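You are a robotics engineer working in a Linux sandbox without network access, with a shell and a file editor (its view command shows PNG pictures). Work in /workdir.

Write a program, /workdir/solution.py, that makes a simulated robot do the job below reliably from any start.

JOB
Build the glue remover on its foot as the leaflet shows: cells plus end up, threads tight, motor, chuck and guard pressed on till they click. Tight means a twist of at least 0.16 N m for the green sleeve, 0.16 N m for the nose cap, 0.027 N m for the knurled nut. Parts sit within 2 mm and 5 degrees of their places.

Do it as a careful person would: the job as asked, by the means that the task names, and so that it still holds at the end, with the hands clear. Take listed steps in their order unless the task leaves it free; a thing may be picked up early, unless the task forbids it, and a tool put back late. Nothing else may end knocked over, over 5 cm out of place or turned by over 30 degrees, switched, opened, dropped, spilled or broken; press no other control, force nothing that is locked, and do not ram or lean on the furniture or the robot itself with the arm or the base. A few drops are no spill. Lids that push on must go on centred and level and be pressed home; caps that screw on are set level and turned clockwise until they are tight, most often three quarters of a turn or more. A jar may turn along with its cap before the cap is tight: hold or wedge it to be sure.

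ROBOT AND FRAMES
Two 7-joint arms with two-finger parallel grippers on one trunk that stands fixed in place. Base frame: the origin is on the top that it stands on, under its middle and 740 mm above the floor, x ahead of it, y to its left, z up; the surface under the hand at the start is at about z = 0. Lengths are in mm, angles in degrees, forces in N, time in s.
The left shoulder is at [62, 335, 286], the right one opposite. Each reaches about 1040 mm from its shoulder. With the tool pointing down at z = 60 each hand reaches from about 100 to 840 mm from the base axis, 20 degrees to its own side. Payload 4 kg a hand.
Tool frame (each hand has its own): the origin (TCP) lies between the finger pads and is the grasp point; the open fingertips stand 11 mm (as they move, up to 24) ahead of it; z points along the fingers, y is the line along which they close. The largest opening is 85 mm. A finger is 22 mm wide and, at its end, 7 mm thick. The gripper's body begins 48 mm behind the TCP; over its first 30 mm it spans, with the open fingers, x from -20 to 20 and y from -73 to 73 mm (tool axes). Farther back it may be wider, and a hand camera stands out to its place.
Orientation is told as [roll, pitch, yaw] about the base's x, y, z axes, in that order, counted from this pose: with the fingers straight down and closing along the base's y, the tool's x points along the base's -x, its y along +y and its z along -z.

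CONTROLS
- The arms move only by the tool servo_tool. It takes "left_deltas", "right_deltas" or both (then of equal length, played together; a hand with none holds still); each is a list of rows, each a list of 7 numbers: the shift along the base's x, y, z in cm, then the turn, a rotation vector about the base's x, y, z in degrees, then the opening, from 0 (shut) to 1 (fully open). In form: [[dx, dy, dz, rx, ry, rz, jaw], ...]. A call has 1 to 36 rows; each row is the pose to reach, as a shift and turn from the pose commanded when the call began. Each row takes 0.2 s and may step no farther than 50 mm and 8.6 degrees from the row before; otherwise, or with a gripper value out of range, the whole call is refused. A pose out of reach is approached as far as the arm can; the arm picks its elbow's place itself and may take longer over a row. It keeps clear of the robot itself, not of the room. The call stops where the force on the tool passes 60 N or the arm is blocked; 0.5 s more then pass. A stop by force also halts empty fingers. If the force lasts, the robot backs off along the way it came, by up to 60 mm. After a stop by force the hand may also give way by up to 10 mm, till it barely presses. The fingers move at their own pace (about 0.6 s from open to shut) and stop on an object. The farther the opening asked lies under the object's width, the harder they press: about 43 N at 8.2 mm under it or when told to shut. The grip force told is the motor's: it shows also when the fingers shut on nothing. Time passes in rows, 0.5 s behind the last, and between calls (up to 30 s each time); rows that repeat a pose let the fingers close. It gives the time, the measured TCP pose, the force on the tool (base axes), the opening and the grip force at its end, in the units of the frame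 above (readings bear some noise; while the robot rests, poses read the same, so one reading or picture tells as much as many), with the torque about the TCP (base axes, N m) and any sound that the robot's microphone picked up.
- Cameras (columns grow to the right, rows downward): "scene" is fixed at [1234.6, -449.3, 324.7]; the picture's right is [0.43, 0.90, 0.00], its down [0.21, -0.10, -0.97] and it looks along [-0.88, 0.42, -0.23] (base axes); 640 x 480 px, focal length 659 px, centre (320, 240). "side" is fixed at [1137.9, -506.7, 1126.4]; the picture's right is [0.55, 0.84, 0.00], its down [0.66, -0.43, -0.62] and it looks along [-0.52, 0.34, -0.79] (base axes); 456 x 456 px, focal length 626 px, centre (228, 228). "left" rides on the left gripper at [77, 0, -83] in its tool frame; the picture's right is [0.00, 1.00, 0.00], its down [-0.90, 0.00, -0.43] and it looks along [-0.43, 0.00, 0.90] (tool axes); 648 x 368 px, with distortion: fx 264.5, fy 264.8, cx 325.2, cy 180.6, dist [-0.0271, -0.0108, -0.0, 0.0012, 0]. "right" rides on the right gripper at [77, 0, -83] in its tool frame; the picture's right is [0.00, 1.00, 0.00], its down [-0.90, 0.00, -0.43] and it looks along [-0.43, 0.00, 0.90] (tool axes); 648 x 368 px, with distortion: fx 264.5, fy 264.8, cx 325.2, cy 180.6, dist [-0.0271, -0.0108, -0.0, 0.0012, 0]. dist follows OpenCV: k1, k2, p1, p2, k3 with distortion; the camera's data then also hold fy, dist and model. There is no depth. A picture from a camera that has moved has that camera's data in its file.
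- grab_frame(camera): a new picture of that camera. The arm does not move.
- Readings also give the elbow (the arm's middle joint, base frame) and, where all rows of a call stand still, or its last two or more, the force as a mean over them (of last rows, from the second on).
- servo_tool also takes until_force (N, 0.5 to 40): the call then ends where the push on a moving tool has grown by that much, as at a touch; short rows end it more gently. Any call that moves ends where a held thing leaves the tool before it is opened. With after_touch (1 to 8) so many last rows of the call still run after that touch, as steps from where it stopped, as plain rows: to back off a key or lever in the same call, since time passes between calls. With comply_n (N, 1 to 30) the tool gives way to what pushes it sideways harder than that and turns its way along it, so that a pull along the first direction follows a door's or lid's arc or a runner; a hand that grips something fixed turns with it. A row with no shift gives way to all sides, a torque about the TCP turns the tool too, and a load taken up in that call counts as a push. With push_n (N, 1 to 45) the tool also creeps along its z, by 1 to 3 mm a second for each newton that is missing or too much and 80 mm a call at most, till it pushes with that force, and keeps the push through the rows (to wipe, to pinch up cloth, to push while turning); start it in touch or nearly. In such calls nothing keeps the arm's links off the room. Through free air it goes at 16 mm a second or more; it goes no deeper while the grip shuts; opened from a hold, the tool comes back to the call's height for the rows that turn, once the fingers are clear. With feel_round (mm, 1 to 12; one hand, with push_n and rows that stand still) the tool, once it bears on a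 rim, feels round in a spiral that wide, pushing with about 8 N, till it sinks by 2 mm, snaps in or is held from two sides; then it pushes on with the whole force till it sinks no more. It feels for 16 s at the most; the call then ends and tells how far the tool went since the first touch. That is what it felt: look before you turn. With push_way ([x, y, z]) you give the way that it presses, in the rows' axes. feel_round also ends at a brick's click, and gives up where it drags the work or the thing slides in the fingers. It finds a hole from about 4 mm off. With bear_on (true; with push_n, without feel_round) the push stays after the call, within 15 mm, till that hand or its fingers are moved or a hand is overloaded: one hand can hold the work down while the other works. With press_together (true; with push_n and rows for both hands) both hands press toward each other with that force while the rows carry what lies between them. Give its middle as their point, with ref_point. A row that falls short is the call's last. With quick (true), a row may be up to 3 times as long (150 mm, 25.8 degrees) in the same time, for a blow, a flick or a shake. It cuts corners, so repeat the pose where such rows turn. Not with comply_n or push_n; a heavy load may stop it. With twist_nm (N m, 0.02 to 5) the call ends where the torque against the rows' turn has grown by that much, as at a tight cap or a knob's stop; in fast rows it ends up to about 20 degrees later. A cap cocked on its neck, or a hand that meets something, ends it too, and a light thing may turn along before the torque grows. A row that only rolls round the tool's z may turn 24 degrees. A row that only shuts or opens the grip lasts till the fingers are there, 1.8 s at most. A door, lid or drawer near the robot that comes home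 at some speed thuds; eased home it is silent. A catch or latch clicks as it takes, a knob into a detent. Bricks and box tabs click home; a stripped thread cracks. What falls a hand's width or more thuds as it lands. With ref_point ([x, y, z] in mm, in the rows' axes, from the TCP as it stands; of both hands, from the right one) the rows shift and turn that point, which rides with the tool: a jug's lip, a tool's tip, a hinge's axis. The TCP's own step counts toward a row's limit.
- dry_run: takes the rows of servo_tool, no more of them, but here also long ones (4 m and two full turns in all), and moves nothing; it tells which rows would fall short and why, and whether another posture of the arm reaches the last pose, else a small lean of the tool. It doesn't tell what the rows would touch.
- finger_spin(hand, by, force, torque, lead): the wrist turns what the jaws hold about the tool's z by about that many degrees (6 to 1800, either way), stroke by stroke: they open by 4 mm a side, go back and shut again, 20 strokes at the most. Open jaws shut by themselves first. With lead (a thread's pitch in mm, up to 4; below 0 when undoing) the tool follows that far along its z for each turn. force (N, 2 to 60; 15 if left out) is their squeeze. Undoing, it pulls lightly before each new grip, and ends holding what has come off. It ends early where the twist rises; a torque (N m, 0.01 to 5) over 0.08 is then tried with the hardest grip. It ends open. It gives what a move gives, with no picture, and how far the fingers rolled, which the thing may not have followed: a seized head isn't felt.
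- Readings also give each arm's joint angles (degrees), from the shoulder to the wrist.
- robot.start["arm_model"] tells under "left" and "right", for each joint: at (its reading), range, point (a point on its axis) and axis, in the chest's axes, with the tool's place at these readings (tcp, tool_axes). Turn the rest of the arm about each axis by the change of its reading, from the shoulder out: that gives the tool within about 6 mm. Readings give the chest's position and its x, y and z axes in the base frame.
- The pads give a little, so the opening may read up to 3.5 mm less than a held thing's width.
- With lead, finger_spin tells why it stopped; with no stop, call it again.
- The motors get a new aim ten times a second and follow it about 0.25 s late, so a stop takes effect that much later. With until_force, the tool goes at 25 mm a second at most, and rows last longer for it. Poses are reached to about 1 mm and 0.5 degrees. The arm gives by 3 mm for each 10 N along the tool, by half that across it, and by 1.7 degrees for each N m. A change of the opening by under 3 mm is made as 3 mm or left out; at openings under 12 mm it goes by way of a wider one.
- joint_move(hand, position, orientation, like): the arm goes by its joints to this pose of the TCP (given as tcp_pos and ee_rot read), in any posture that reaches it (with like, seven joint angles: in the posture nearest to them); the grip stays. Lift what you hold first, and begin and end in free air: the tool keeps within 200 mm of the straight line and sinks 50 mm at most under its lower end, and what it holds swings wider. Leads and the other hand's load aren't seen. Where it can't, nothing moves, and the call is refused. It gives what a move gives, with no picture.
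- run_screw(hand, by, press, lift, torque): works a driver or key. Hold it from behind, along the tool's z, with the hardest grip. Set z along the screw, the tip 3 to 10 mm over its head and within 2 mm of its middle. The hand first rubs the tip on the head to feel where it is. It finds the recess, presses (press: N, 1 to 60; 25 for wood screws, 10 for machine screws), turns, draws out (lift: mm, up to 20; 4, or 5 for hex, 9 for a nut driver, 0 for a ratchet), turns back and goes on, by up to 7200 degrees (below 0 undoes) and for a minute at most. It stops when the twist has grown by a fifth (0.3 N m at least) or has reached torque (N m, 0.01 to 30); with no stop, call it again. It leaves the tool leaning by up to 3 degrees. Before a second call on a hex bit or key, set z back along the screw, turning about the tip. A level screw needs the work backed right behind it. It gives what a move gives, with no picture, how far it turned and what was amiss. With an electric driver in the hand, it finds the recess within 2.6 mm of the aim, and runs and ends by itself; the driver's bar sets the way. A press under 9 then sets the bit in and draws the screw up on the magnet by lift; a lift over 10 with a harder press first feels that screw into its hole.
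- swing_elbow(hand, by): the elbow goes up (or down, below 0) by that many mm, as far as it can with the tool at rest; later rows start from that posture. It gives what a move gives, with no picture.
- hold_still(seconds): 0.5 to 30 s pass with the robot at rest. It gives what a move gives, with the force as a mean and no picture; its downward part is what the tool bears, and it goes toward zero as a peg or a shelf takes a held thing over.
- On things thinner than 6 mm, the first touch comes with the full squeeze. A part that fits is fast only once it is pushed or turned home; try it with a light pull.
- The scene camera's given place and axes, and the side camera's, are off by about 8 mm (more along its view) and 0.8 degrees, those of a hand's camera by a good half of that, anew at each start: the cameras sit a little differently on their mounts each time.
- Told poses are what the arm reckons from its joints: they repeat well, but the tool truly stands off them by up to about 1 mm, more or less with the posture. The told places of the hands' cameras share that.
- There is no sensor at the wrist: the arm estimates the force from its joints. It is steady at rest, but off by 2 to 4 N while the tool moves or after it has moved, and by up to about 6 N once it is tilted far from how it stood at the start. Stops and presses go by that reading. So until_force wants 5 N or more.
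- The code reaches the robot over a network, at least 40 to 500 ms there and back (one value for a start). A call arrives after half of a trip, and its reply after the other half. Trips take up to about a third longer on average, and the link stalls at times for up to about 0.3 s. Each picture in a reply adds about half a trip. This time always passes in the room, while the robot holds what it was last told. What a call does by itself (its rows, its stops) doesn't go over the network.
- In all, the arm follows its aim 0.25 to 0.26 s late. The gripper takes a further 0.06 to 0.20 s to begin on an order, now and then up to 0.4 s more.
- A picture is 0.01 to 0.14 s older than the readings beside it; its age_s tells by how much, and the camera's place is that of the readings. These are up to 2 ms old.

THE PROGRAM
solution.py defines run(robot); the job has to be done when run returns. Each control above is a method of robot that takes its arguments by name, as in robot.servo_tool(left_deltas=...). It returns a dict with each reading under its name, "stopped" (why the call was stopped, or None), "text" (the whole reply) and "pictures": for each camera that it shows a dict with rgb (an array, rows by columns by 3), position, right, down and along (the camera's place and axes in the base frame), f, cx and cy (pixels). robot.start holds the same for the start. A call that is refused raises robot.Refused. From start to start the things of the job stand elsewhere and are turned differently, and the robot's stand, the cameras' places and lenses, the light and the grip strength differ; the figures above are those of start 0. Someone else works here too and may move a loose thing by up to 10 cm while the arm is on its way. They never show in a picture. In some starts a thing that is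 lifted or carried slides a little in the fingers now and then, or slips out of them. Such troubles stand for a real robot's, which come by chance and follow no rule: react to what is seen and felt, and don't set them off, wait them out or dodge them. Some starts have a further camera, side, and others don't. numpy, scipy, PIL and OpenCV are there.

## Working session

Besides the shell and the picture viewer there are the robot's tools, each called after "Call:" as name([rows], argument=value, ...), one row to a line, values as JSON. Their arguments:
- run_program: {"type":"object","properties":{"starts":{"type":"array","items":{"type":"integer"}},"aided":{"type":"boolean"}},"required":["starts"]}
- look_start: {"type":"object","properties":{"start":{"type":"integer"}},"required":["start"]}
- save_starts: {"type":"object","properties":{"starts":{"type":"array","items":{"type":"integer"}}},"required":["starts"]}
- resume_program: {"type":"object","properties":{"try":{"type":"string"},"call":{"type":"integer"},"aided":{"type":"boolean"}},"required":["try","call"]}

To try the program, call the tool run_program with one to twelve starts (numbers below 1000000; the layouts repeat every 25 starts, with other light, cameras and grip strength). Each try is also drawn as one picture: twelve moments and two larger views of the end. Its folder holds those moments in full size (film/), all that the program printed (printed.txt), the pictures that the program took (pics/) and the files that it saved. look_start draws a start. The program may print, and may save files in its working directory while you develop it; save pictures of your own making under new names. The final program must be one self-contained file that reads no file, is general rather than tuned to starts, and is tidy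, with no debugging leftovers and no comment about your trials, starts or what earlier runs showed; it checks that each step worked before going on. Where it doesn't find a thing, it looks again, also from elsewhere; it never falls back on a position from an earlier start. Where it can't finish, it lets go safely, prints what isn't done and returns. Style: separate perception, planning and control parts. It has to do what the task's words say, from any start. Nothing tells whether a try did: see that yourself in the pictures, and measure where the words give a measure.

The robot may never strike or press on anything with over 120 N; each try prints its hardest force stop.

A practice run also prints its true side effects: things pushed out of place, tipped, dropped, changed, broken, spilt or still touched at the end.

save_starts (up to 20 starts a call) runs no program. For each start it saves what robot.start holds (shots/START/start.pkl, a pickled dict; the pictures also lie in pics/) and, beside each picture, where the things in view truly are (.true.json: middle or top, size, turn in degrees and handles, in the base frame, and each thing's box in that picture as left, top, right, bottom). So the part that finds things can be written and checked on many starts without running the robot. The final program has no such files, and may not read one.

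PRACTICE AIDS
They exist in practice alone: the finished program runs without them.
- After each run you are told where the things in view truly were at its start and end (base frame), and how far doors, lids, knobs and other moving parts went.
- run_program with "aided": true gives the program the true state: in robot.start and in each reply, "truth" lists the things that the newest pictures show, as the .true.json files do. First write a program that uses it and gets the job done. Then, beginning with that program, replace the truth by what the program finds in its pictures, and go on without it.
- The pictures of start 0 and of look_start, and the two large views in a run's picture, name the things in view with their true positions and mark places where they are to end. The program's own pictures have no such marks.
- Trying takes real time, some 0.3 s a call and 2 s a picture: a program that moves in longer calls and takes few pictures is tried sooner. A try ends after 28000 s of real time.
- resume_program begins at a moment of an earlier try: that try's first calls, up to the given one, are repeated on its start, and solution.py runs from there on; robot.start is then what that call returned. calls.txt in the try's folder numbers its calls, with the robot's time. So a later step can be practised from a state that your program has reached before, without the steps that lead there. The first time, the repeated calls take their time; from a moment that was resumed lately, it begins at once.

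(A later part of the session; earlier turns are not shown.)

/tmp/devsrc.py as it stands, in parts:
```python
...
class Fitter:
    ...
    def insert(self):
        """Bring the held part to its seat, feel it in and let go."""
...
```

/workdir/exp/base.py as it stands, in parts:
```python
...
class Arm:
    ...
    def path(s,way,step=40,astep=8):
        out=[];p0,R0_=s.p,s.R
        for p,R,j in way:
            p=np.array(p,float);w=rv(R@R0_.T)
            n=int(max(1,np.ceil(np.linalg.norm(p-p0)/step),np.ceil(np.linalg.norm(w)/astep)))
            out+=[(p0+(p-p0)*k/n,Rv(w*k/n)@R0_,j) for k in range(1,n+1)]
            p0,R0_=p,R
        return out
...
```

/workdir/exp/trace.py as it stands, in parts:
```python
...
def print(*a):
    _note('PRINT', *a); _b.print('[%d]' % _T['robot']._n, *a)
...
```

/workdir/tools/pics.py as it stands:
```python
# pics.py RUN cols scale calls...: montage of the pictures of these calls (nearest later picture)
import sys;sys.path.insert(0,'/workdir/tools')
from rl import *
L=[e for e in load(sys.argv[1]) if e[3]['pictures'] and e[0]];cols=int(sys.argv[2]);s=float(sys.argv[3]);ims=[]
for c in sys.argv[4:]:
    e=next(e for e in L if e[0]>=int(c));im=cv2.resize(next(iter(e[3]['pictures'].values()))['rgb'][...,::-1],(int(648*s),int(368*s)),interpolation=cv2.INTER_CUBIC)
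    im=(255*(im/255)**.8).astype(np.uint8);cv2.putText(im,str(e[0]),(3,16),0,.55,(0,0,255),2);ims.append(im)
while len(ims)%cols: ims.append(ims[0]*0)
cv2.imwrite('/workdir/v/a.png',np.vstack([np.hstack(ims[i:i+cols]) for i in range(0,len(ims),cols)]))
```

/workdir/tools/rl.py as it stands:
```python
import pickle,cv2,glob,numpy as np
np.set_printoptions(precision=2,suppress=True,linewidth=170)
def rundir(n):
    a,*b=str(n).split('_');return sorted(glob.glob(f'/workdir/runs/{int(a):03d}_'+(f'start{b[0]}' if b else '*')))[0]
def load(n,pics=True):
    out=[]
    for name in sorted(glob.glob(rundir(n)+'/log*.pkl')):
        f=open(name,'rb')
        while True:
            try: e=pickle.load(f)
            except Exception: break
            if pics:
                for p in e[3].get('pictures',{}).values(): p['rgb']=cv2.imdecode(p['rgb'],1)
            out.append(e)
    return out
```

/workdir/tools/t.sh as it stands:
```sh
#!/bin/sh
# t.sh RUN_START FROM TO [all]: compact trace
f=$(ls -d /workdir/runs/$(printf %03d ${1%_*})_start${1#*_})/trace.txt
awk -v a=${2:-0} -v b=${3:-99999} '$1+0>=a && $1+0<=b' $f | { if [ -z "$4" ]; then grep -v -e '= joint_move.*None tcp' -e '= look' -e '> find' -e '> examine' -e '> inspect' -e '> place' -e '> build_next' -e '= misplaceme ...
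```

View /workdir/runs/059_start136/film.png

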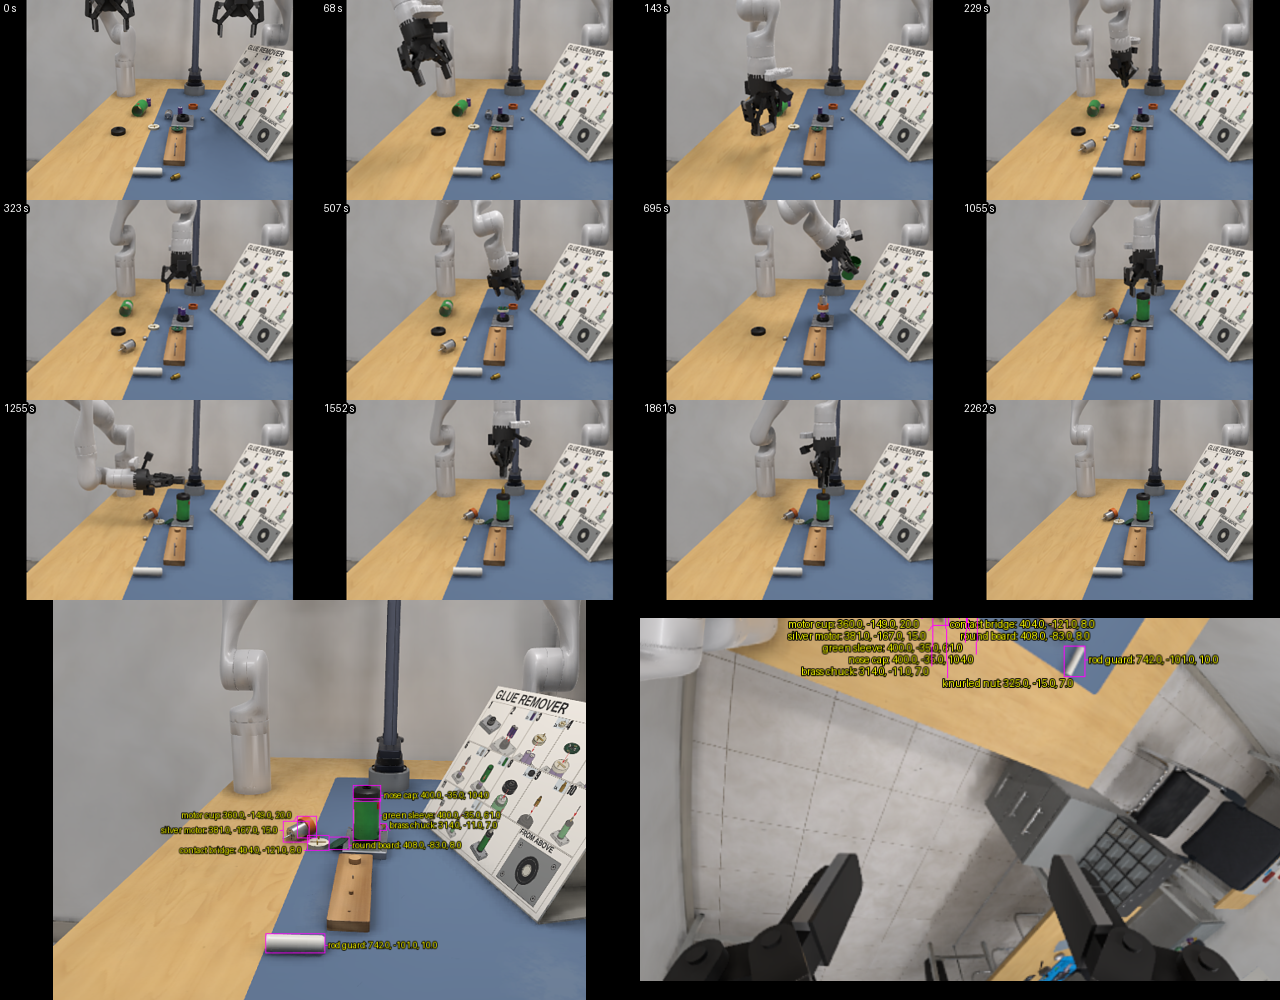

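```bash
cd /workdir && tools/t.sh 59_136 305 340 | cut -c1-250; python3 tools/pics.py 59_136 3 0.66 331 334 339 353 364 378 2>&1 | tail -3; grep -n "look()" runs/059_start136/trace.txt | awk '$1+0>0' | awk '{print $2}' | tr '\n' ' ' | cut -c1-900
```

```text
 305 636 = play([3]) tcp(401.9,-34.7,129.8) F[1.2,-1.2,5.1] w13.7 
 306 637 = play([3]) tcp(401.9,-34.3,129.7) F[0.8,-1.4,8.4] w13.7 
 307 638 = play([3]) tcp(401.7,-34.2,129.5) F[1.0,-0.8,11.9] w13.7 
 308 639 = play([3]) tcp(401.9,-34.4,129.4) F[0.6,-0.4,15.4] w13.7 
 309 640 = play([3]) tcp(401.8,-34.4,129.3) F[0.8,-0.6,18.8] w13.7 
 310 642 = play([3]) tcp(401.8,-34.4,129.2) F[0.7,-0.7,20.7] w13.7 
 311 643 = play([3]) tcp(401.5,-34.2,128.3) F[1.9,-1.0,23.2] w13.7 snap 
 312 645 = play([7]) tcp(401.1,-35.0,158.8) F[1.9,-0.7,-0.9] w13.7 
 312 645 < click -> 20.80 
 312 645 > sits(motor,66,2.50)
 313 647 = play([3],85.00) tcp(401.2,-34.8,158.4) F[1.7,-0.8,-0.8] w85.1 
 317 653 = measure(motor,[2],[66.0,68.5,71.0]) -> (0.48,(400.6,-34.5,65.5)/ax[0.002,-0.008,1.0]/y0.1) 
 317 653 < inspect -> True (0.3,-0.3,65.2)/ax[0.002,-0.008,1.0]/y0.0 
 317 653 < sits -> True 
 317 653 ===== green sleeve
 317 653 < examine -> False None 
 319 660 = search(green sleeve,[1]) -> 0.62 (282.8,-264.8,23.4)/ax[0.995,0.102,-0.0]/y-176.6 
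 324 672 = search(green sleeve,[2],(282.8,-264.8,23.4)/ax[0.995,0.102,-0.0]/y-176.6,0.33) -> 0.60 (283.6,-265.4,23.3)/ax[0.996,0.094,-0.0]/y-175.3 
 324 672 = identify(green sleeve,[2],(283.6,-265.4,23.3)/ax[0.996,0.094,-0.0]/y-175.3) -> (0.60,(283.6,-265.4,23.3)/ax[0.996,0.094,-0.0]/y-174.6,0.10) 
 324 672 < examine -> True (283.6,-265.4,23.3)/ax[0.996,0.094,-0.0]/y-174.6 [2.0s]
 324 672 = plan_toward_seat(green sleeve,[2],0.60,True) True 
 324 672 > take(green sleeve,Carry(2.52 right w46.1 open[60.1,60.1] grasp(-11.1,-0.0,47.3)/ax[0.829,0.0,-0.559]/y0.0 goal(400.2,-34.2,27.3)/up/y120.1 above[11,40,0,105,-3,69,-3] over[-8,44,-25,98,-39,67,131]))
 327 679 = play([3],60.10) tcp(331.3,-261.4,94.4) F[1.7,0.6,2.4] w60.4 
 328 682 = play([8],uf=9) tcp(330.9,-260.5,56.6) F[2.6,-0.6,0.7] w60.4 
 330 684 = play([8],uf=7) tcp(331.2,-260.4,34.0) F[2.7,0.8,0.1] w60.4 
 331 686 = play([3],0) tcp(331.3,-260.4,34.0) F[2.7,0.7,0.4] w45.6 
 332 686 = fit_gripped(green sleeve,(284.1,-265.2,23.3)/ax[0.995,0.103,-0.0]/y-174.3,[0]) -> (-32.5,-0.3,35.4)/ax[0.829,0.002,-0.56]/y-0.1 
 333 687 = play([4]) tcp(331.0,-260.8,42.3) F[2.3,0.9,0.3] w45.6 
 334 689 = play([5]) tcp(331.8,-260.8,95.0) F[2.1,-1.3,-0.9] w45.6 
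 334 689 < take held (-32.5,-0.3,35.4)/ax[0.829,0.002,-0.56]/y-0.1 planned (-33.0,0.0,35.6)/ax[0.829,0.0,-0.559]/y0.0 
 334 689 > insert()
 338 700 = play([2]) tcp(406.1,-44.3,192.1) F[0.7,2.4,0.7] w45.2 
 339 700 = fit_held(green sleeve,(-32.5,-0.3,35.4)/ax[0.829,0.002,-0.56]/y-0.1) -> (-37.0,-0.3,30.8)/ax[0.788,0.002,-0.615]/y-0.1 
 340 702 = play([4],uf=9) tcp(401.3,-36.5,174.7) F[-0.1,-0.5,2.0] w45.2 
 340 702 > _feel_in((400.6,-35.2,27.1)/up/y120.1)
```

```bash
cd /workdir && cat tools/pics.py; python3 tools/pics.py 59_136 2 1.0 332 339 353 364 378 380; tools/t.sh 59_136 375 382 all | cut -c1-200; python3 - <<'EOF'
import sys;sys.path.insert(0,'tools')
from rl import *
for e in load('59_136',False):
    if 345<=e[0]<=374 and e[1]!='grab_frame': print(e[0],e[3].get('heard'),e[3]['right_wrist_torque'],e[3]['right_ee_rot'])
EOF
```

```text
# pics.py RUN cols scale calls...: montage of the pictures of these calls (nearest later picture)
import sys;sys.path.insert(0,'/workdir/tools')
from rl import *
L=[e for e in load(sys.argv[1]) if e[3]['pictures'] and e[0]];cols=int(sys.argv[2]);s=float(sys.argv[3]);ims=[]
for c in sys.argv[4:]:
    e=next(e for e in L if e[0]>=int(c));im=cv2.resize(next(iter(e[3]['pictures'].values()))['rgb'][...,::-1],(int(648*s),int(368*s)),interpolation=cv2.INTER_CUBIC)
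    im=(255*(im/255)**.8).astype(np.uint8);cv2.putText(im,str(e[0]),(3,16),0,.55,(0,0,255),2);ims.append(im)
while len(ims)%cols: ims.append(ims[0]*0)
cv2.imwrite('/workdir/v/a.png',np.vstack([np.hstack(ims[i:i+cols]) for i in range(0,len(ims),cols)]))
 375 818 = play([3]) tcp(399.7,-37.7,173.4) F[1.3,-0.9,-1.0] w0.0 
 375 818 ===== green sleeve
 375 818 > build_next()
 375 818 > review()
 375 818 > verify(green sleeve)
 375 818 > sits(green sleeve,27,3.70)
 375 818 > inspect(green sleeve)
 376 821 = play([3],85.00) tcp(399.5,-37.6,172.9) F[1.3,-1.0,-1.1] w85.1 
 377 823 = joint_move([12.01,33.57,-28.46,112.1,-26.31,55.08,129.07]) tcp(232.9,-12.1,159.6) F[1.9,0.7,1.2] w85.1 
 378 824 = joint_move([19.51,27.58,-28.55,116.19,-7.16,41.18,124.89]) tcp(267.7,-30.0,129.1) F[-0.2,-1.3,-1.0] w85.1 
 379 826 = joint_move([52.61,18.29,0.03,112.92,20.27,40.52,112.44]) tcp(370.9,-37.2,181.2) F[2.4,-0.4,1.4] w85.1 
 380 826 = look(right) -> 
 380 826 = misplacement(green sleeve,[1]) -> [-1.07,-0.35,-1.13] 
 381 832 = joint_move([50.58,37.1,0.04,79.99,10.57,76.0,35.25]) tcp(398.0,-4.7,181.1) F[2.2,0.2,0.4] w85.1 
 382 832 = look(right) -> 
 382 832 = misplacement(green sleeve,[1]) -> [-0.17,0.58,-0.6] 
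 382 832 = measure(green sleeve,[2],[22.0,24.5,27.0,29.5,32.0]) -> (0.61,(400.3,-33.9,27.4)/ax[0.003,-0.002,1.0]/y0.1) 
 382 832 < inspect -> True (0.0,0.2,27.1)/ax[0.003,-0.002,1.0]/y0.0 [3.3s]
 382 832 < sits -> True [3.3s]
 382 832 < verify -> True [3.3s]
 382 832 > screw(green sleeve)
 382 832 > _stand_over(green sleeve,64.00,46.10,58.10,90)
 382 832 = plan_stand([12],64.99,[2],90) -> (8,[40.81,26.72,0.0,96.93,0.01,56.35,19.17]) 
345 None [-0.18, -0.01, 0.15] [0.2, 52.1, -59.8]
346 None [-0.11, 0.03, 0.17] [0.4, 52.4, -59.5]
347 None [0.08, 0.05, 0.02] [0.2, 52.1, -59.8]
348 None [0.09, 0.05, -0.01] [0.2, 52.1, -59.8]
349 None [0.0, 0.09, -0.02] [0.2, 52.1, -59.8]
350 None [0.04, 0.01, -0.02] [0.2, 52.1, -59.9]
351 None [0.23, 0.19, -0.08] [0.1, 52.1, -59.9]
352 None [-0.23, -0.04, 0.17] [0.2, 52.1, -59.8]
354 None [-0.05, -0.08, 0.16] [0.1, 52.1, -59.9]
355 None [-0.08, -0.01, 0.19] [0.1, 52.1, -59.9]
356 None [-0.17, -0.04, -0.03] [0.1, 52.1, -59.9]
357 None [-0.21, -0.18, 0.05] [0.1, 52.1, -59.9]
358 None [-0.27, -0.11, 0.31] [0.1, 52.1, -59.9]
359 None [-0.11, 0.09, 0.18] [0.4, 52.2, -59.9]
360 None [0.07, 0.31, 0.15] [0.1, 52.0, -60.0]
361 None [-0.02, 0.13, -0.15] [-1.5, 52.4, -60.2]
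362 None [-0.29, -0.11, -0.05] [0.0, 52.0, -59.6]
363 None [0.09, -0.01, 0.02] [1.0, 51.2, -59.8]
365 None [-0.29, -0.04, 0.1] [0.9, 51.3, -59.9]
366 None [-0.4, 0.21, 0.17] [1.0, 51.2, -59.9]
367 None [-0.23, 0.17, 0.06] [1.0, 51.2, -59.9]
368 None [-0.26, -0.01, 0.16] [1.0, 51.2, -59.9]
369 None [-0.03, -0.23, -0.22] [0.9, 51.3, -59.9]
370 None [-0.44, -0.13, 0.19] [0.7, 51.3, -60.1]
371 None [-0.49, -0.03, 0.17] [0.7, 51.3, -60.2]
372 None [-0.3, 0.65, 0.23] [0.8, 51.1, -64.0]
373 None [-0.27, -0.22, -0.07] [2.1, 51.3, -61.9]
374 None [-0.24, -0.2, -0.07] [2.1, 51.3, -62.0]
```

View /workdir/v/a.png

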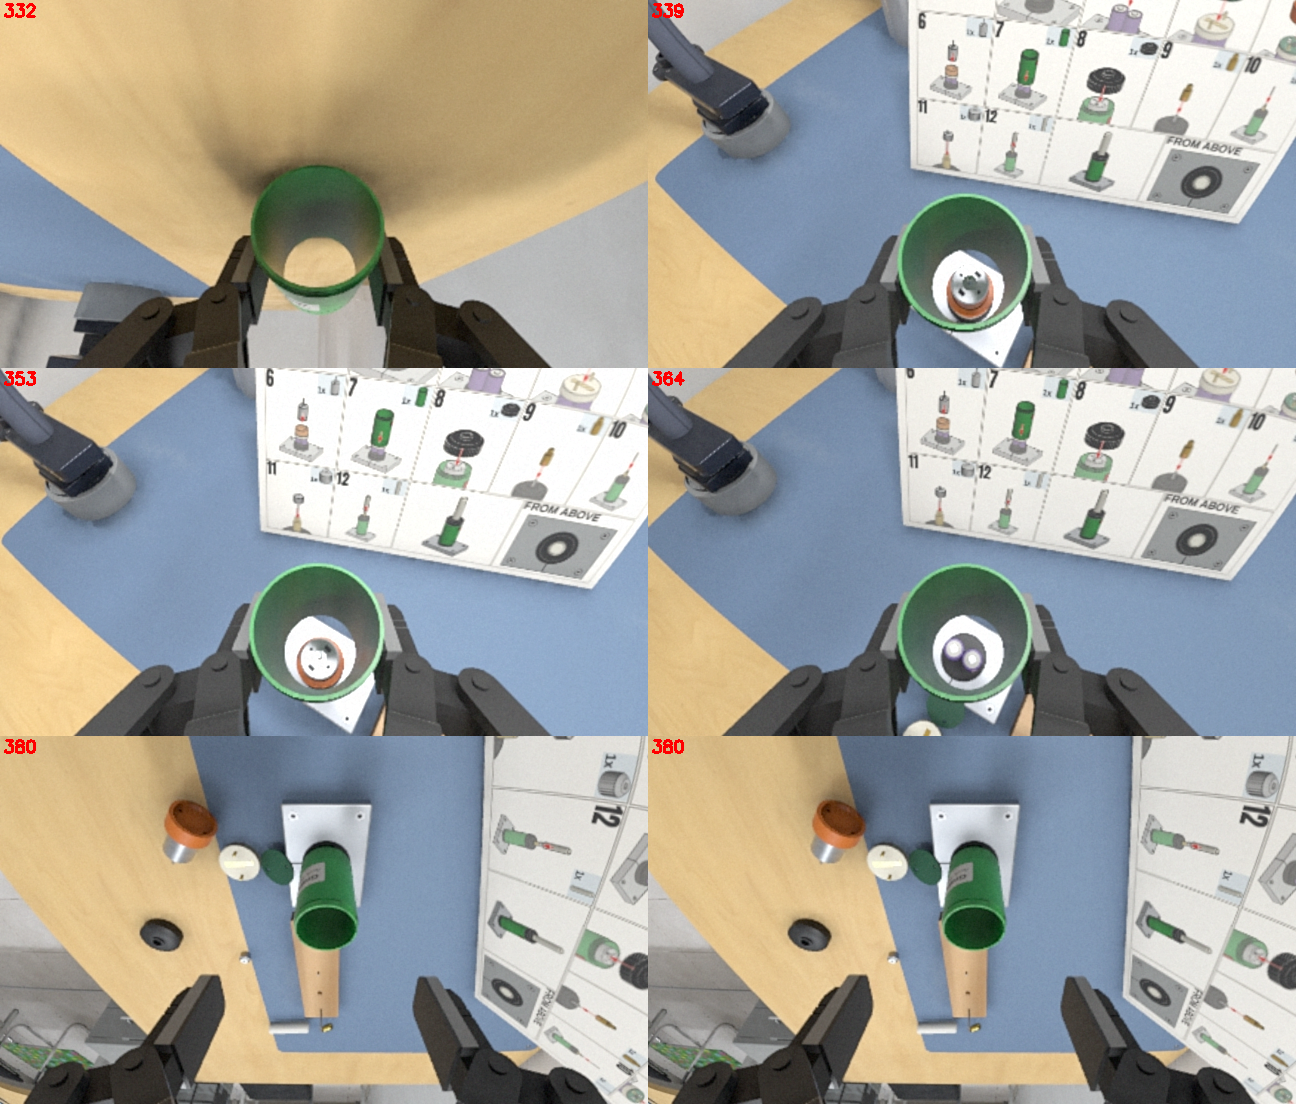

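```bash
cd /workdir && python3 - <<'EOF'
import sys;sys.path.insert(0,'tools')
from rl import *
for e in load('59_136',False):
    if e[0] in (347,350,361,372): print(e[0],e[3]['text'][:700].replace('\n',' | '),'\n', [ (k,v) for k,v in e[3].items() if not k.startswith(('left','right','chest','text','pic'))],'\n')
EOF
cat src/25_parts.py | sed -n 1,156p
```

```text
347 clock: 720.5 | left_tcp_pos: [322.3, 329.1, 587.7] | left_ee_rot: [-15.7, -8.9, 61.2] | left_wrist_force: [-0.2, -0.9, 3.2] | left_mean force: [-0.21, -0.89, 3.29] | left_wrist_torque: [0.3, 0.23, -0.06] | left_grip_width: 85.1 | left_gripper_force: 0.1 | left_joint angles: [1.2, -12.0, 0.8, 66.1, 0.3, 108.0, 119.7] | left_elbow: [-27.0, 337.2, 696.9] | right_tcp_pos: [401.5, -36.4, 81.1] | right_ee_rot: [0.2, 52.1, -59.8] | right_wrist_force: [0.8, -0.1, -0.4] | right_mean force: [2.06, -0.94, 6.79] | right_wrist_torque: [0.08, 0.05, 0.02] | right_grip_width: 45.2 | right_gripper_force: 37.7 | right_joint angles: [-6.6, 54.8, -25.9, 101.2, -36.7, 51.7, 137.1] | right_elbow: [399.0, -375.0, 530.9] | right joints allow a turn abo 
 [('stopped', 'stopped in row 6 (right hand): it sank and bears again, or is held from two sides; the commanded pose is now the measured one'), ('clock', 720.5), ('the right tool went since the first touch', [0.6, -0.2, -2.9]), ('stopped in row 6 (right hand)', 'it sank and bears again, or is held from two sides; the commanded pose is now the measured one')] 

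350 clock: 729.7 | left_tcp_pos: [322.3, 328.9, 587.7] | left_ee_rot: [-15.7, -8.9, 61.2] | left_wrist_force: [-0.3, -0.9, 3.3] | left_mean force: [-0.28, -0.87, 3.26] | left_wrist_torque: [0.3, 0.24, -0.04] | left_grip_width: 85.1 | left_gripper_force: 0.1 | left_joint angles: [1.2, -12.0, 0.8, 66.1, 0.3, 108.0, 119.7] | left_elbow: [-27.0, 337.2, 696.9] | right_tcp_pos: [401.5, -36.4, 81.1] | right_ee_rot: [0.2, 52.1, -59.9] | right_wrist_force: [1.1, 0.3, -0.4] | right_mean force: [1.02, -0.62, 6.47] | right_wrist_torque: [0.04, 0.01, -0.02] | right_grip_width: 45.2 | right_gripper_force: 37.8 | right_joint angles: [-7.0, 55.0, -26.6, 101.2, -36.2, 51.4, 136.6] | right_elbow: [400.0, -377.9, 530.0] | right joints allow a turn abo 
 [('stopped', 'stopped in row 6 (right hand): it sank and bears again, or is held from two sides; the commanded pose is now the measured one'), ('clock', 729.7), ('the right tool went since the first touch', [0.0, 0.0, 0.0]), ('stopped in row 6 (right hand)', 'it sank and bears again, or is held from two sides; the commanded pose is now the measured one')] 

361 clock: 770.3 | left_tcp_pos: [322.3, 329.0, 587.7] | left_ee_rot: [-15.7, -8.9, 61.2] | left_wrist_force: [-0.4, -0.9, 3.1] | left_mean force: [-0.4, -0.81, 3.12] | left_wrist_torque: [0.32, 0.22, -0.04] | left_grip_width: 85.1 | left_gripper_force: 0.1 | left_joint angles: [1.2, -12.0, 0.8, 66.1, 0.3, 108.0, 119.7] | left_elbow: [-27.0, 337.2, 696.9] | right_tcp_pos: [402.5, -36.1, 81.7] | right_ee_rot: [-1.5, 52.4, -60.2] | right_wrist_force: [-6.9, -2.3, 8.5] | right_mean force: [3.55, -0.7, 8.33] | right_wrist_torque: [-0.02, 0.13, -0.15] | right_grip_width: 45.2 | right_gripper_force: 37.6 | right_joint angles: [-7.8, 56.2, -28.7, 99.3, -32.6, 52.5, 133.0] | right_elbow: [404.2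, -383.0, 521.9] | right joints allow a turn ab 
 [('stopped', None), ('clock', 770.3), ('the right tool went since the first touch', [1.8, 0.2, 0.2])] 

372 clock: 811.2 | left_tcp_pos: [322.3, 329.1, 587.7] | left_ee_rot: [-15.7, -8.9, 61.2] | left_wrist_force: [-0.3, -0.9, 3.1] | left_mean force: [-0.37, -0.84, 3.12] | left_wrist_torque: [0.32, 0.25, -0.04] | left_grip_width: 85.1 | left_gripper_force: 0.1 | left_joint angles: [1.3, -12.0, 0.8, 66.1, 0.3, 108.0, 119.7] | left_elbow: [-27.0, 337.2, 696.9] | right_tcp_pos: [401.0, -36.2, 81.3] | right_ee_rot: [0.8, 51.1, -64.0] | right_wrist_force: [8.7, 2.6, 7.8] | right_mean force: [2.77, 0.75, 8.63] | right_wrist_torque: [-0.3, 0.65, 0.23] | right_grip_width: 45.2 | right_gripper_force: 37.6 | right_joint angles: [-11.4, 54.9, -32.4, 105.4, -34.8, 43.8, 133.4] | right_elbow: [394.0, -403.9, 529.9] | right joints allow a turn abou 
 [('stopped', None), ('clock', 811.2), ('the right tool went since the first touch', [-0.2, -0.1, -0.2])] 

# ======================================================================================
# The things of the job: colours, sizes and how they fit together
# ======================================================================================

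# Each colour is a mix of rows: mean and spread of its tint (see tints_of) from the mat's, and share.
TINTS = {
    "mat": [(0, 0, -.05, .025, .025, .22, .9), (0, -.01, -.65, .035, .035, .3, .1)],
    "table": [(.38, -.61, .23, .025, .04, .22, .9), (.39, -.62, -.4, .035, .05, .3, .1)],
    "block": [(.42, -.51, .1, .04, .06, .22, .85), (.43, -.5, -.7, .04, .07, .3, .15)],
    "white": [(.2, -.24, .5, .035, .06, .25, .85), (.17, -.21, -.2, .04, .06, .3, .15)],
    "metal": [(.17, -.18, .25, .04, .04, .42, .75), (.08, -.08, -.4, .05, .05, .3, .15), (.3, -.36, -.2, .07, .12, .35, .1)],
    "black": [(.18, -.19, -1.0, .04, .05, .4, .68), (.06, -.04, -1.6, .07, .07, .45, .22), (.34, -.47, -1.4, .07, .16, .5, .1)],
    "purple": [(.36, .31, -.58, .13, .12, .33, .41), (.42, .54, -.83, .07, .07, .26, .4), (.25, .03, .03, .08, .1, .28, .19)],
    "pine": [(.02, -.33, -.11, .09, .1, .42, .3), (-.34, -.46, -.66, .13, .06, .24, .4), (-.13, -.37, -.4, .09, .05, .23, .3)],
    "green": [(-.76, -.92, -.5, .09, .07, .27, .6), (-.53, -.76, -.46, .17, .13, .45, .3), (-1.1, -1.1, -1.5, .17, .14, .42, .1)],
    "orange": [(.83, -.82, -.42, .05, .1, .35, .46), (.9, -1.03, -.7, .05, .13, .3, .28), (.71, -.55, -.22, .06, .1, .36, .26)],
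    "brass": [(.4, -1.01, -.37, .05, .11, .33, .48), (.32, -.72, -.26, .06, .15, .56, .4), (.49, -1.3, -.9, .06, .21, .33, .12)]}
GROUND = ("mat", "table", "block")
COLOURS = ["any", *TINTS]

MAT_TOP, PLATE_TOP, BLOCK_TOP = 0.3, 13.3, 16.0
SCREWS = np.array([[x, y, PLATE_TOP + 0.4] for x in (-45.25, 45.25) for y in (-28.15, 28.15)])
POCKET_OFFSET, PIN_OFFSET = 9.7, 13.0

FOOT = Shape(
    [Slab((110, 76, PLATE_TOP), Pose(Z * PLATE_TOP / 2), "metal"),
     Lathe([(0, 13.3, "any"), (23, 13.3, "black"), (23, 21, "black"), (20.2, 21, "black"),
            (20.2, 29.2, "black"), (0, 29.2, "black")])],
    [(*screw, 1.55, 3.0) for screw in SCREWS] + [(side * POCKET_OFFSET, 0, 29.3, 9.3, 0.5) for side in (-1, 1)], 3.0)
CELL = Shape(
    [Lathe([(0, 0, "purple"), (8.85, 0, "purple"), (8.85, 33.9, "purple"), (7.0, 33.9, "white"), (3.45, 33.9, "metal"),
            (3.45, 35, "metal"), (0, 35, "metal")])], spacing=1.6)
BRIDGE = Shape(
    [disc(19.7, 0, 8, "white")] + [disc(1.2, 8, 16, "brass", (0, side * PIN_OFFSET)) for side in (-1, 1)]
    + [Slab((28, 5, 0.2), Pose(Z * 8.1), "brass")],
    under_marks=[(side * POCKET_OFFSET, 0, 0, 9.2, 0.7) for side in (-1, 1)])
BOARD = Shape(
    [disc(19.5, 0, 1.6, "pine")] + [disc(3.0, 1.6, 4.2, "metal", (side * 9, 0)) for side in (-1, 1)],
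    [(0, side * PIN_OFFSET, 1.6, r, 1.5) for side in (-1, 1) for r in (1.63, 3.46)],
    under_marks=[(0, side * PIN_OFFSET, 0, 1.63, 3.0) for side in (-1, 1)])
CUP = Shape(
    [Lathe([(0, 4, "orange"), (16.2, 4, "orange"), (16.2, 0, "orange"), (19.4, 0, "orange"), (19.4, 14.9, "orange"),
            (14.9, 15, "orange"), (14.35, 14.2, "orange"), (14.35, 7.1, "orange"), (0, 7.1, "orange")])],
    [(0, side * PIN_OFFSET, 7.1, 1.6, 2.5) for side in (-1, 1)],
    under_marks=[(0, side * PIN_OFFSET, 4, 1.6, 2.5) for side in (-1, 1)])
MOTOR = Shape(
    [Lathe([(0, 0, "black"), (13.5, 0, "black"), (13.85, 3.6, "metal"), (13.85, 37.4, "metal"), (5, 38, "metal"),
            (5, 40.8, "metal"), (1.4, 40.8, "metal"), (1.4, 56.7, "metal"), (0, 56.7, "metal")])])
SLEEVE = Shape(
    [Lathe([(21, 0, "green"), (23.05, 0, "green"), (23.05, 72, "green"), (21.8, 72, "green"), (21.7, 78, "green"),
            (20.3, 78, "green")])], spacing=3.0)
CAP = Shape(
    [Lathe([(22, 0, "black"), (24, 0, "black"), (24, 11.6, "black"), (7.4, 16.3, "black"), (7.4, 18.8, "black"),
            (5.35, 18.8, "black"), (5.35, 13, "black"), (22, 8, "black")])])
CHUCK = Shape(
    [Lathe([(1.5, 0, "brass"), (5.75, 0, "brass"), (5.75, 16, "brass"), (3.8, 16, "brass"), (3.8, 22, "brass"),
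            (2.9, 24, "brass"), (1.6, 24, "brass")])], spacing=1.2)
ROD = Shape([disc(1.5, 0, 50, "metal")], spacing=1.5)
NUT = Shape(
    [Lathe([(4.2, 0, "metal"), (7.05, 0, "metal"), (7.05, 8.9, "metal"), (4.5, 11.9, "metal"), (1.6, 11.9, "black"),
            (1.6, 8, "black"), (4.2, 7, "black")])], spacing=1.0)
GUARD = Shape(
    [Lathe([(7.3, 0, "white"), (10.7, 0, "white"), (10.2, 9.8, "white"), (10.2, 67.1, "white"), (8.5, 70.1, "white"),
            (0, 70.1, "white"), (0, 68, "black"), (7.3, 68, "black")])])
BLOCK = Shape([Slab((220, 56, BLOCK_TOP), Pose(Z * BLOCK_TOP / 2), "block")], spacing=5.0)
PEDESTAL = Shape([disc(11, BLOCK_TOP, 25, "block", (-75, 0))], spacing=4.0)
LEAFLET = Shape([Slab((420, 305, 1), Pose([0, -22, 132.5], turn(X * 60.3)), "white")], spacing=8.0)
LEAFLET_STAND = Shape([Slab((420, 190, 2), Pose([0, 2, 1]), "any")], spacing=12.0)
POST = Shape([disc(56, 0, 280, "any")], spacing=12.0)

# The table top in the frame of the foot, which is bolted to it. Walls stand behind it and to its left.
TABLE_LOW, TABLE_HIGH = np.array([-700.0, -370.0]), np.array([700.0, 480.0])

# Heights of a part's bottom on its way home: it may first touch at entry, has found its way when it
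# is under caught, can be let go at lodged, and ends at seat.
Heights = namedtuple("Heights", "entry caught lodged seat")
# Fingertips this far apart press on the part at this height.
Click = namedtuple("Click", "height opening")
# The thread's pitch, the squeeze and the torque (N m) to turn it with, and the fingertips' height on the part.
# Tightening takes the loose stack under the part along by its play, an angle.
Thread = namedtuple("Thread", "pitch squeeze torque tips play", defaults=(0.0,))


# A part's slope is the angle between its axis and the vertical.
UP, SIDE, DOWN = 0, 90, 180


def slope_of(pose):
    return angle_between(pose.axis, Z)


def lies(pose):
    return abs(pose.axis[2]) < 0.7


class Part:
    """A part of the kit. The pads may hold it within band, a range of heights, but not within spared;
    in a tight spot also by its neck (heights and radius), and by its knobs (their width) when it is too
    thin to be taken off a top. It is centred on its host, or else stands offset along the foot's x, and
    may have to be threaded over a guide first. rests are the slopes at which it stays on a level top, a
    keyed part has to be turned like its host, and stand is its place on the parts block."""

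    def __init__(self, name, shape, colours, band, heights, host=None, offset=0.0, fastening=None, spared=None,
                 neck=None, knobs=None, rests=(UP, SIDE, DOWN), keyed=False, stand=None, guide=None):
        self.name, self.shape, self.colours, self.band, self.spared = name, shape, colours, band, spared
        self.heights, self.host, self.offset, self.fastening = Heights(*heights), host, offset, fastening
        self.neck, self.knobs, self.rests, self.keyed, self.stand, self.guide = neck, knobs, rests, keyed, stand, guide
        self.radius, self.height = float(shape.solids[0].rz[:, 0].max()), float(shape.solids[0].rz[:, 1].max())
        self.centre = float(np.average(shape.points[:, 2], weights=shape.areas))
        self.flat, self.slender = self.height < self.radius, self.radius < 3
        self.plain = Shape(shape.solids[:1]) if keyed else shape
        under_skin = shape.points - 1.2 * shape.normals
        self.flesh = under_skin[shape.contains(under_skin)]
        self.rims = np.vstack([solid.rz + [abs(solid.at[0]), 0] for solid in shape.solids if isinstance(solid, Lathe)])

    def lift(self, slope):
        """How high the part's origin is when it touches a top at this slope."""
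        return float((self.rims @ [np.sin(np.radians(slope)), -np.cos(np.radians(slope))]).max())

    def resting(self, slope, p=(0, 0, 0), yaw=0.0):
        """The pose with the part's middle over p, on a top at p's height."""
        R = turn(Z * yaw) @ turn(Y * slope)
        return Pose(np.array(p, float) + Z * self.lift(slope) - (R @ self.shape.middle) * [1, 1, 0], R)

    def rest_of(self, pose):
        """The resting slope that is nearest to a pose."""
        return min(self.rests, key=lambda rest: abs(rest - slope_of(pose)))

    def leans(self, pose):
        return abs(self.rest_of(pose) - slope_of(pose)) > 4

    def reversed(self, pose):
        """The part end for end, at the same place."""
        return pose.turned(turn(pose.R[:, 1] * 180), pose(Z * self.centre))


# The parts in the order of the leaflet's steps.
PARTS = [
    Part("first cell", CELL, ("purple",), (13, 33), (30, 22, 18, 18), offset=-POCKET_OFFSET),
    Part("second cell", CELL, ("purple",), (13, 33), (42, 22, 18, 18), offset=POCKET_OFFSET),
    Part("contact bridge", BRIDGE, ("white",), (1, 8), (53, 50.5, 49, 49), rests=(UP, SIDE, 157), keyed=True),
    Part("round board", BOARD, ("pine",), (-2, 1.6), (65, 61.5, 60.5, 57), "contact bridge", knobs=24.0,
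         rests=(UP, DOWN), keyed=True, stand=(-75, 0, 25)),
    Part("motor cup", CUP, ("orange",), (2, 15), (63, 59.8, 58.6, 58.6), "contact bridge", keyed=True),
    Part("motor", MOTOR, ("metal", "black"), (10, 37), (74, 70, 67, 66), "motor cup", fastening=Click(37.6, 14.0),
         rests=(UP, SIDE)),
    Part("green sleeve", SLEEVE, ("green",), (4, 72), (76, 30, 27, 22), fastening=Thread(1.7, 20, 0.35, 64.0),
         spared=(54, 63)),
    Part("nose cap", CAP, ("black",), (2, 11.5), (102, 99.8, 98.5, 94), fastening=Thread(1.5, 20, 0.35, 2.0)),
    Part("brass chuck", CHUCK, ("brass",), (1, 16), (124, 119, 115, 114), "motor", fastening=Click(24.0, 0.0),
         neck=(17, 22, 3.8), rests=(UP, SIDE)),
    Part("steel rod", ROD, ("streak",), (17, 50), (139, 133, 124, 124), "brass chuck", rests=(UP, SIDE), stand=(85, 0, 3)),
    Part("knurled nut", NUT, ("metal",), (1, 9), (175, 134.5, 132, 130), "brass chuck",
         fastening=Thread(0.7, 10, 0.05, 1.5, 8.0), guide="steel rod"),
    Part("rod guard", GUARD, ("white",), (11, 67), (175, 112.2, 111, 110), "knurled nut", fastening=Click(70.1, 0.0))]
NAMED = {part.name: part for part in PARTS}
```

```bash
cd /workdir && sed -n 225,270p src/35_search.py; sed -n 175,345p src/30_vision.py
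```

```text
    got, total = 0.0, 0.3
    for view, (end, height) in itertools.product(views, ((1, 34.3), (-1, 0.0))):
        points = pose(rings + Z * height)
        weight = max(end * pose.axis @ unit(view.camera.p - points[0]) - 0.3, 0) * unhidden(view, points, others) / len(rings)
        brightness = sample(tints_of(view.rgb) - view.mat, view.project(points)[None])[0, :, 2]
        got += end * weight.sum() * np.clip((brightness.mean() + 0.75) / 0.3, -1, 1)
        total += weight.sum()
    return got / total


def level_axes(tool):
    """Upright axes whose y is nearest to the line along which the fingers close."""
    closing = unit(tool.R[:, 1] * [1, 1, 0])
    return np.array([np.cross(closing, Z), closing, Z]).T


def fit_gripped(view, part, pose, others):
    """The pose in the tool frame of a part that the fingers have just shut on where it rested."""
    closing = view.tool.R[:, 1]
    crosswise = abs(pose.axis @ closing) < 0.7
    if crosswise:
        pose = pose.turned(swing(pose.axis, pose.axis - closing * (pose.axis @ closing)), pose(part.shape.middle))
    pose = pose.shifted(-closing * view.tool.local(pose(Z * part.height / 2))[1])
    freedom = [0.05 if part.slender else 1.0, 0.3, 0.3, 0.2, 0.3, 1.0 if part.keyed else 0.3]
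    return view.tool.inv() @ refine([view], part.shape, pose, freedom, level_axes(view.tool), others, (4, 3, 2, 1.5, 1.5))


def fit_held(view, part, held):
    """The pose in the tool frame of a carried part, which may have slid or turned between the pads."""
    shape, axes, expected = part.shape, view.tool.R[:, [2, 0, 1]], view.tool @ held
    best, needed = expected, edge_score([view], shape, expected) + 0.1
    for start in (expected, seek([view], shape, expected, 9, range(-20, 21, 5), axes=axes, steps=19)):
        pose = refine([view], shape, start, [2, 2, 0.2, 0.2, 0.2, 4], axes)
        score = edge_score([view], shape, pose)
        if score > needed + 0.15 and not part.slender:
            best, needed = pose, score - 0.15
    if part.keyed:
        best = turned_to_marks([view], shape, best, (), range(-30, 31, 3), 8)
    return view.tool.inv() @ best
        return self._slopes[blur]


def sample(image, pixels):
    """Bilinear look-up; pixels has the shape (n, m, 2)."""
    return cv2.remap(image, pixels.astype(np.float32), None, cv2.INTER_LINEAR, borderMode=cv2.BORDER_CONSTANT)


def unhidden(view, points, others):
    seen = view.sees(points)
    for shape, pose in others:
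        seen &= ~shape.hides(pose.local(points), pose.local(view.camera.p))
    return seen


def outline_in(view, shape, pose, others=()):
    """The shape's visible edges: points, pixels, normals in the picture and weights."""
    points, tangents, weights = shape.outline(pose.local(view.camera.p))
    points, tangents = pose(points), tangents @ pose.R.T
    seen = unhidden(view, points, others) & (points[:, 2] > -0.5)
    points, tangents, weights = points[seen], tangents[seen], weights[seen]
    pixels = view.project(points)
    along = (view.project(points + 0.1 * tangents) - pixels) / 0.1
    return points, pixels, unit(along) @ [[0, 1], [-1, 0]], weights * norm(along)


def edge_support(view, pixels, normals, blur=0.0):
    """How well edges in the picture agree with these normals; pixels has the shape (n, m, 2)."""
    double = np.stack([normals[:, 0] ** 2 - normals[:, 1] ** 2, 2 * normals[:, 0] * normals[:, 1]], -1)
    return (sample(view.slopes(blur), pixels) * double[:, None]).sum(-1)


def edge_score(views, shape, pose, others=()):
    got = total = 0.0
    for view in views:
        _, pixels, normals, weights = outline_in(view, shape, pose, others)
        if len(pixels):
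            near = pixels[:, None] + np.array([-0.5, 0, 0.5])[:, None] * normals[:, None]
            got += weights @ edge_support(view, near, normals).max(1)
            total += weights.sum()
    return got / (total + 10.0)


def colour_score(views, shape, pose, others=()):
    got = total = 0.0
    for view in views:
        points, colours, weights = shape.skin(pose.local(view.camera.p))
        points = pose(points)
        weights = weights * unhidden(view, points, others) * view.scale(points)
        for colour in set(colours[weights > 0]) - {COLOURS.index("any")}:
            own = colours == colour
            got += weights[own] @ sample(view.likeness(COLOURS[colour]), view.project(points[own])[None])[0]
            total += weights[own].sum()
    return got / (total + 1e-6)


def bare_share(views, points, others=()):
    """The share of these points at which the pictures show the ground."""
    got, total = 0.0, 1e-6
    for view in views:
        seen = unhidden(view, points, others)
        got += sample(view.bareness(), view.project(points)[None])[0] @ seen
        total += seen.sum()
    return got / total


def surround_score(views, shape, pose, others=()):
    """The share of bare ground just outside a thing's silhouette."""
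    got, total = 4.0, 5.0
    others = [thing for thing in others if thing[0] not in (BLOCK, PEDESTAL)]
    for view in views:
        pixels = view.project(pose(shape.points))
        hull = cv2.convexHull(pixels.astype(np.float32))[:, 0]
        edges = np.roll(hull, -1, 0) - hull
        lengths = np.r_[0, np.cumsum(norm(edges))]
        ticks = np.linspace(0, lengths[-1], 48, endpoint=False)
        k = np.searchsorted(lengths, ticks, "right") - 1
        ring = hull[k] + unit(edges[k]) * (ticks - lengths[k])[:, None] \
            + unit(edges[k]) @ [[0, -1], [1, 0]] * (2.5 + 1.5 * view.scale(pose.p))
        seen = unhidden(view, view.at_height(ring, 1.0), others)
        got += sample(view.bareness(), ring[None])[0] @ seen
        total += seen.sum()
    return got / total


def agreement(views, shape, pose, shifts, others, blur):
    """For each shift of a pose, how well edges and colours agree with the pictures."""
    score = np.zeros(len(shifts))
    for view in views:
        middle = pose(shape.middle)
        moves = (view.project(middle + shifts) - view.project(middle)).astype(np.float32)
        points, pixels, normals, weights = outline_in(view, shape, pose, others)
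        if len(points):
            score += (0.5 + blur) * weights @ edge_support(view, pixels[:, None] + moves, normals, blur) / weights.sum()
        points, colours, weights = shape.skin(pose.local(view.camera.p))
        weights = weights * unhidden(view, pose(points), others)
        for colour in set(colours[weights > 0]) - {COLOURS.index("any")}:
            own = np.flatnonzero(colours == colour)[::3]
            moved = view.project(pose(points[own]))[:, None] + moves
            score += weights[own] @ sample(view.likeness(COLOURS[colour]), moved) * 3 / weights.sum()
    return score


def seek(views, shape, pose, span, turns=(0,), others=(), axes=np.eye(3), steps=13):
    """Slide a pose along the first two axes, and turn it about the third, to where edges and colours agree."""
    ticks = np.linspace(-span, span, steps)
    shifts = np.array(list(itertools.product(ticks, ticks, [0]))) @ axes.T
    options = []
    for angle in turns:
        turned = pose.turned(turn(axes[:, 2] * angle), pose(shape.middle))
        score = agreement(views, shape, turned, shifts, others, 1.5) - 0.01 * norm(shifts) / span
        options.append((score.max(), turned.shifted(shifts[score.argmax()])))
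    return max(options, key=lambda option: option[0])[1]


def seek_freely(views, shape, middle, span, others, count=10):
    """The likeliest poses of a thing at any slope whose middle is within span of this point."""
    shifts = np.array(list(itertools.product(np.linspace(-span, span, 9), repeat=3)))
    options = []
    for slope in np.linspace(0, 180, 10):
        for yaw in np.linspace(0, 360, int(np.sin(np.radians(slope)) * 15) + 1, endpoint=False):
            R = turn(Z * yaw) @ turn(Y * slope)
            pose = Pose(middle - R @ shape.middle, R)
            score = agreement(views, shape, pose, shifts, others, 2.5) - 9 * (pose(shape.points)[:, 2].min() + shifts[:, 2] < -4)
            options.append((score.max(), pose.shifted(shifts[score.argmax()])))
    return [pose for _, pose in sorted(options, key=lambda option: -option[0])[:count]]


def nearest_edges(view, pixels, normals, reach):
    """For each pixel, the offset along its normal of the likeliest edge, and that edge's strength."""
    step = 0.5
    offsets = np.arange(-reach - 1, reach + 1.01, step)
    tangents = normals @ [[0, 1], [-1, 0]]
    line = pixels[:, None] + offsets[:, None] * normals[:, None]
    colour = sum(sample(view.rgb, line + side * tangents[:, None]) for side in (-0.7, 0, 0.7)) / 3
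    slope = norm(colour[:, 2:] - colour[:, :-2]) / (np.sqrt(colour[:, 1:-1].mean((1, 2)))[:, None] + 4)
    slope = gaussian_filter1d(slope, 0.8, axis=1, mode="nearest")
    mid, low, high, offsets = slope[:, 1:-1], slope[:, :-2], slope[:, 2:], offsets[2:-2]
    strength = mid * mid / (mid * mid + 0.7 ** 2) * ((mid >= low) & (mid > high))
    best = (strength * np.sqrt(mid) * np.exp(-(offsets / reach) ** 2)).argmax(1)
    rows = np.arange(len(best))
    mid, low, high = mid[rows, best], low[rows, best], high[rows, best]
    return offsets[best] + step * (0.5 * (high - low) / np.maximum(2 * mid - low - high, 1e-6)).clip(-1, 1), \
        strength[rows, best]


def refine(views, shape, pose, freedom, axes=np.eye(3), others=(), reaches=(4, 3, 2, 2, 1.5, 1.5)):
    """Fit a shape's pose to edges. freedom gives how far it may be expected to shift (3 values)
    and turn (3 values), along the given axes, about its middle. Its size may be a little off."""
    prior, firmness = pose, 1 / np.maximum(np.r_[freedom, 0.007], 1e-3) ** 2
    for reach in reaches:
        middle = pose(shape.middle)
        rows, misses, weights = [], [], []
        for view in views:
            points, pixels, normals, weight = outline_in(view, shape, pose, others)
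            if len(points):
                offset, strength = nearest_edges(view, pixels, normals, reach)
                pull = np.einsum("ni,nij->nj", normals, view.jacobian(points))
                rows.append(np.c_[pull @ axes, np.radians(np.cross(points - middle, pull)) @ axes,
                                  (pull * (points - middle)).sum(1)])
                misses.append(offset)
                weights.append(weight * strength / 8)
        if not rows:
            break
        rows, misses, weights = np.vstack(rows), np.concatenate(misses), np.concatenate(weights)
        drift = np.r_[(middle - prior(shape.middle)) @ axes, rotvec(pose.R @ prior.R.T) @ axes, 0]
        step = np.zeros(7)
        for width in reach * np.array([1.0, 0.6, 0.4, 0.3]):
            trust = weights / (1 + ((misses - rows @ step) / width) ** 2) ** 2 / 0.3 ** 2
            step = np.linalg.solve((rows.T * trust) @ rows + np.diag(firmness),
                                   (rows.T * trust) @ misses - firmness * drift)
```

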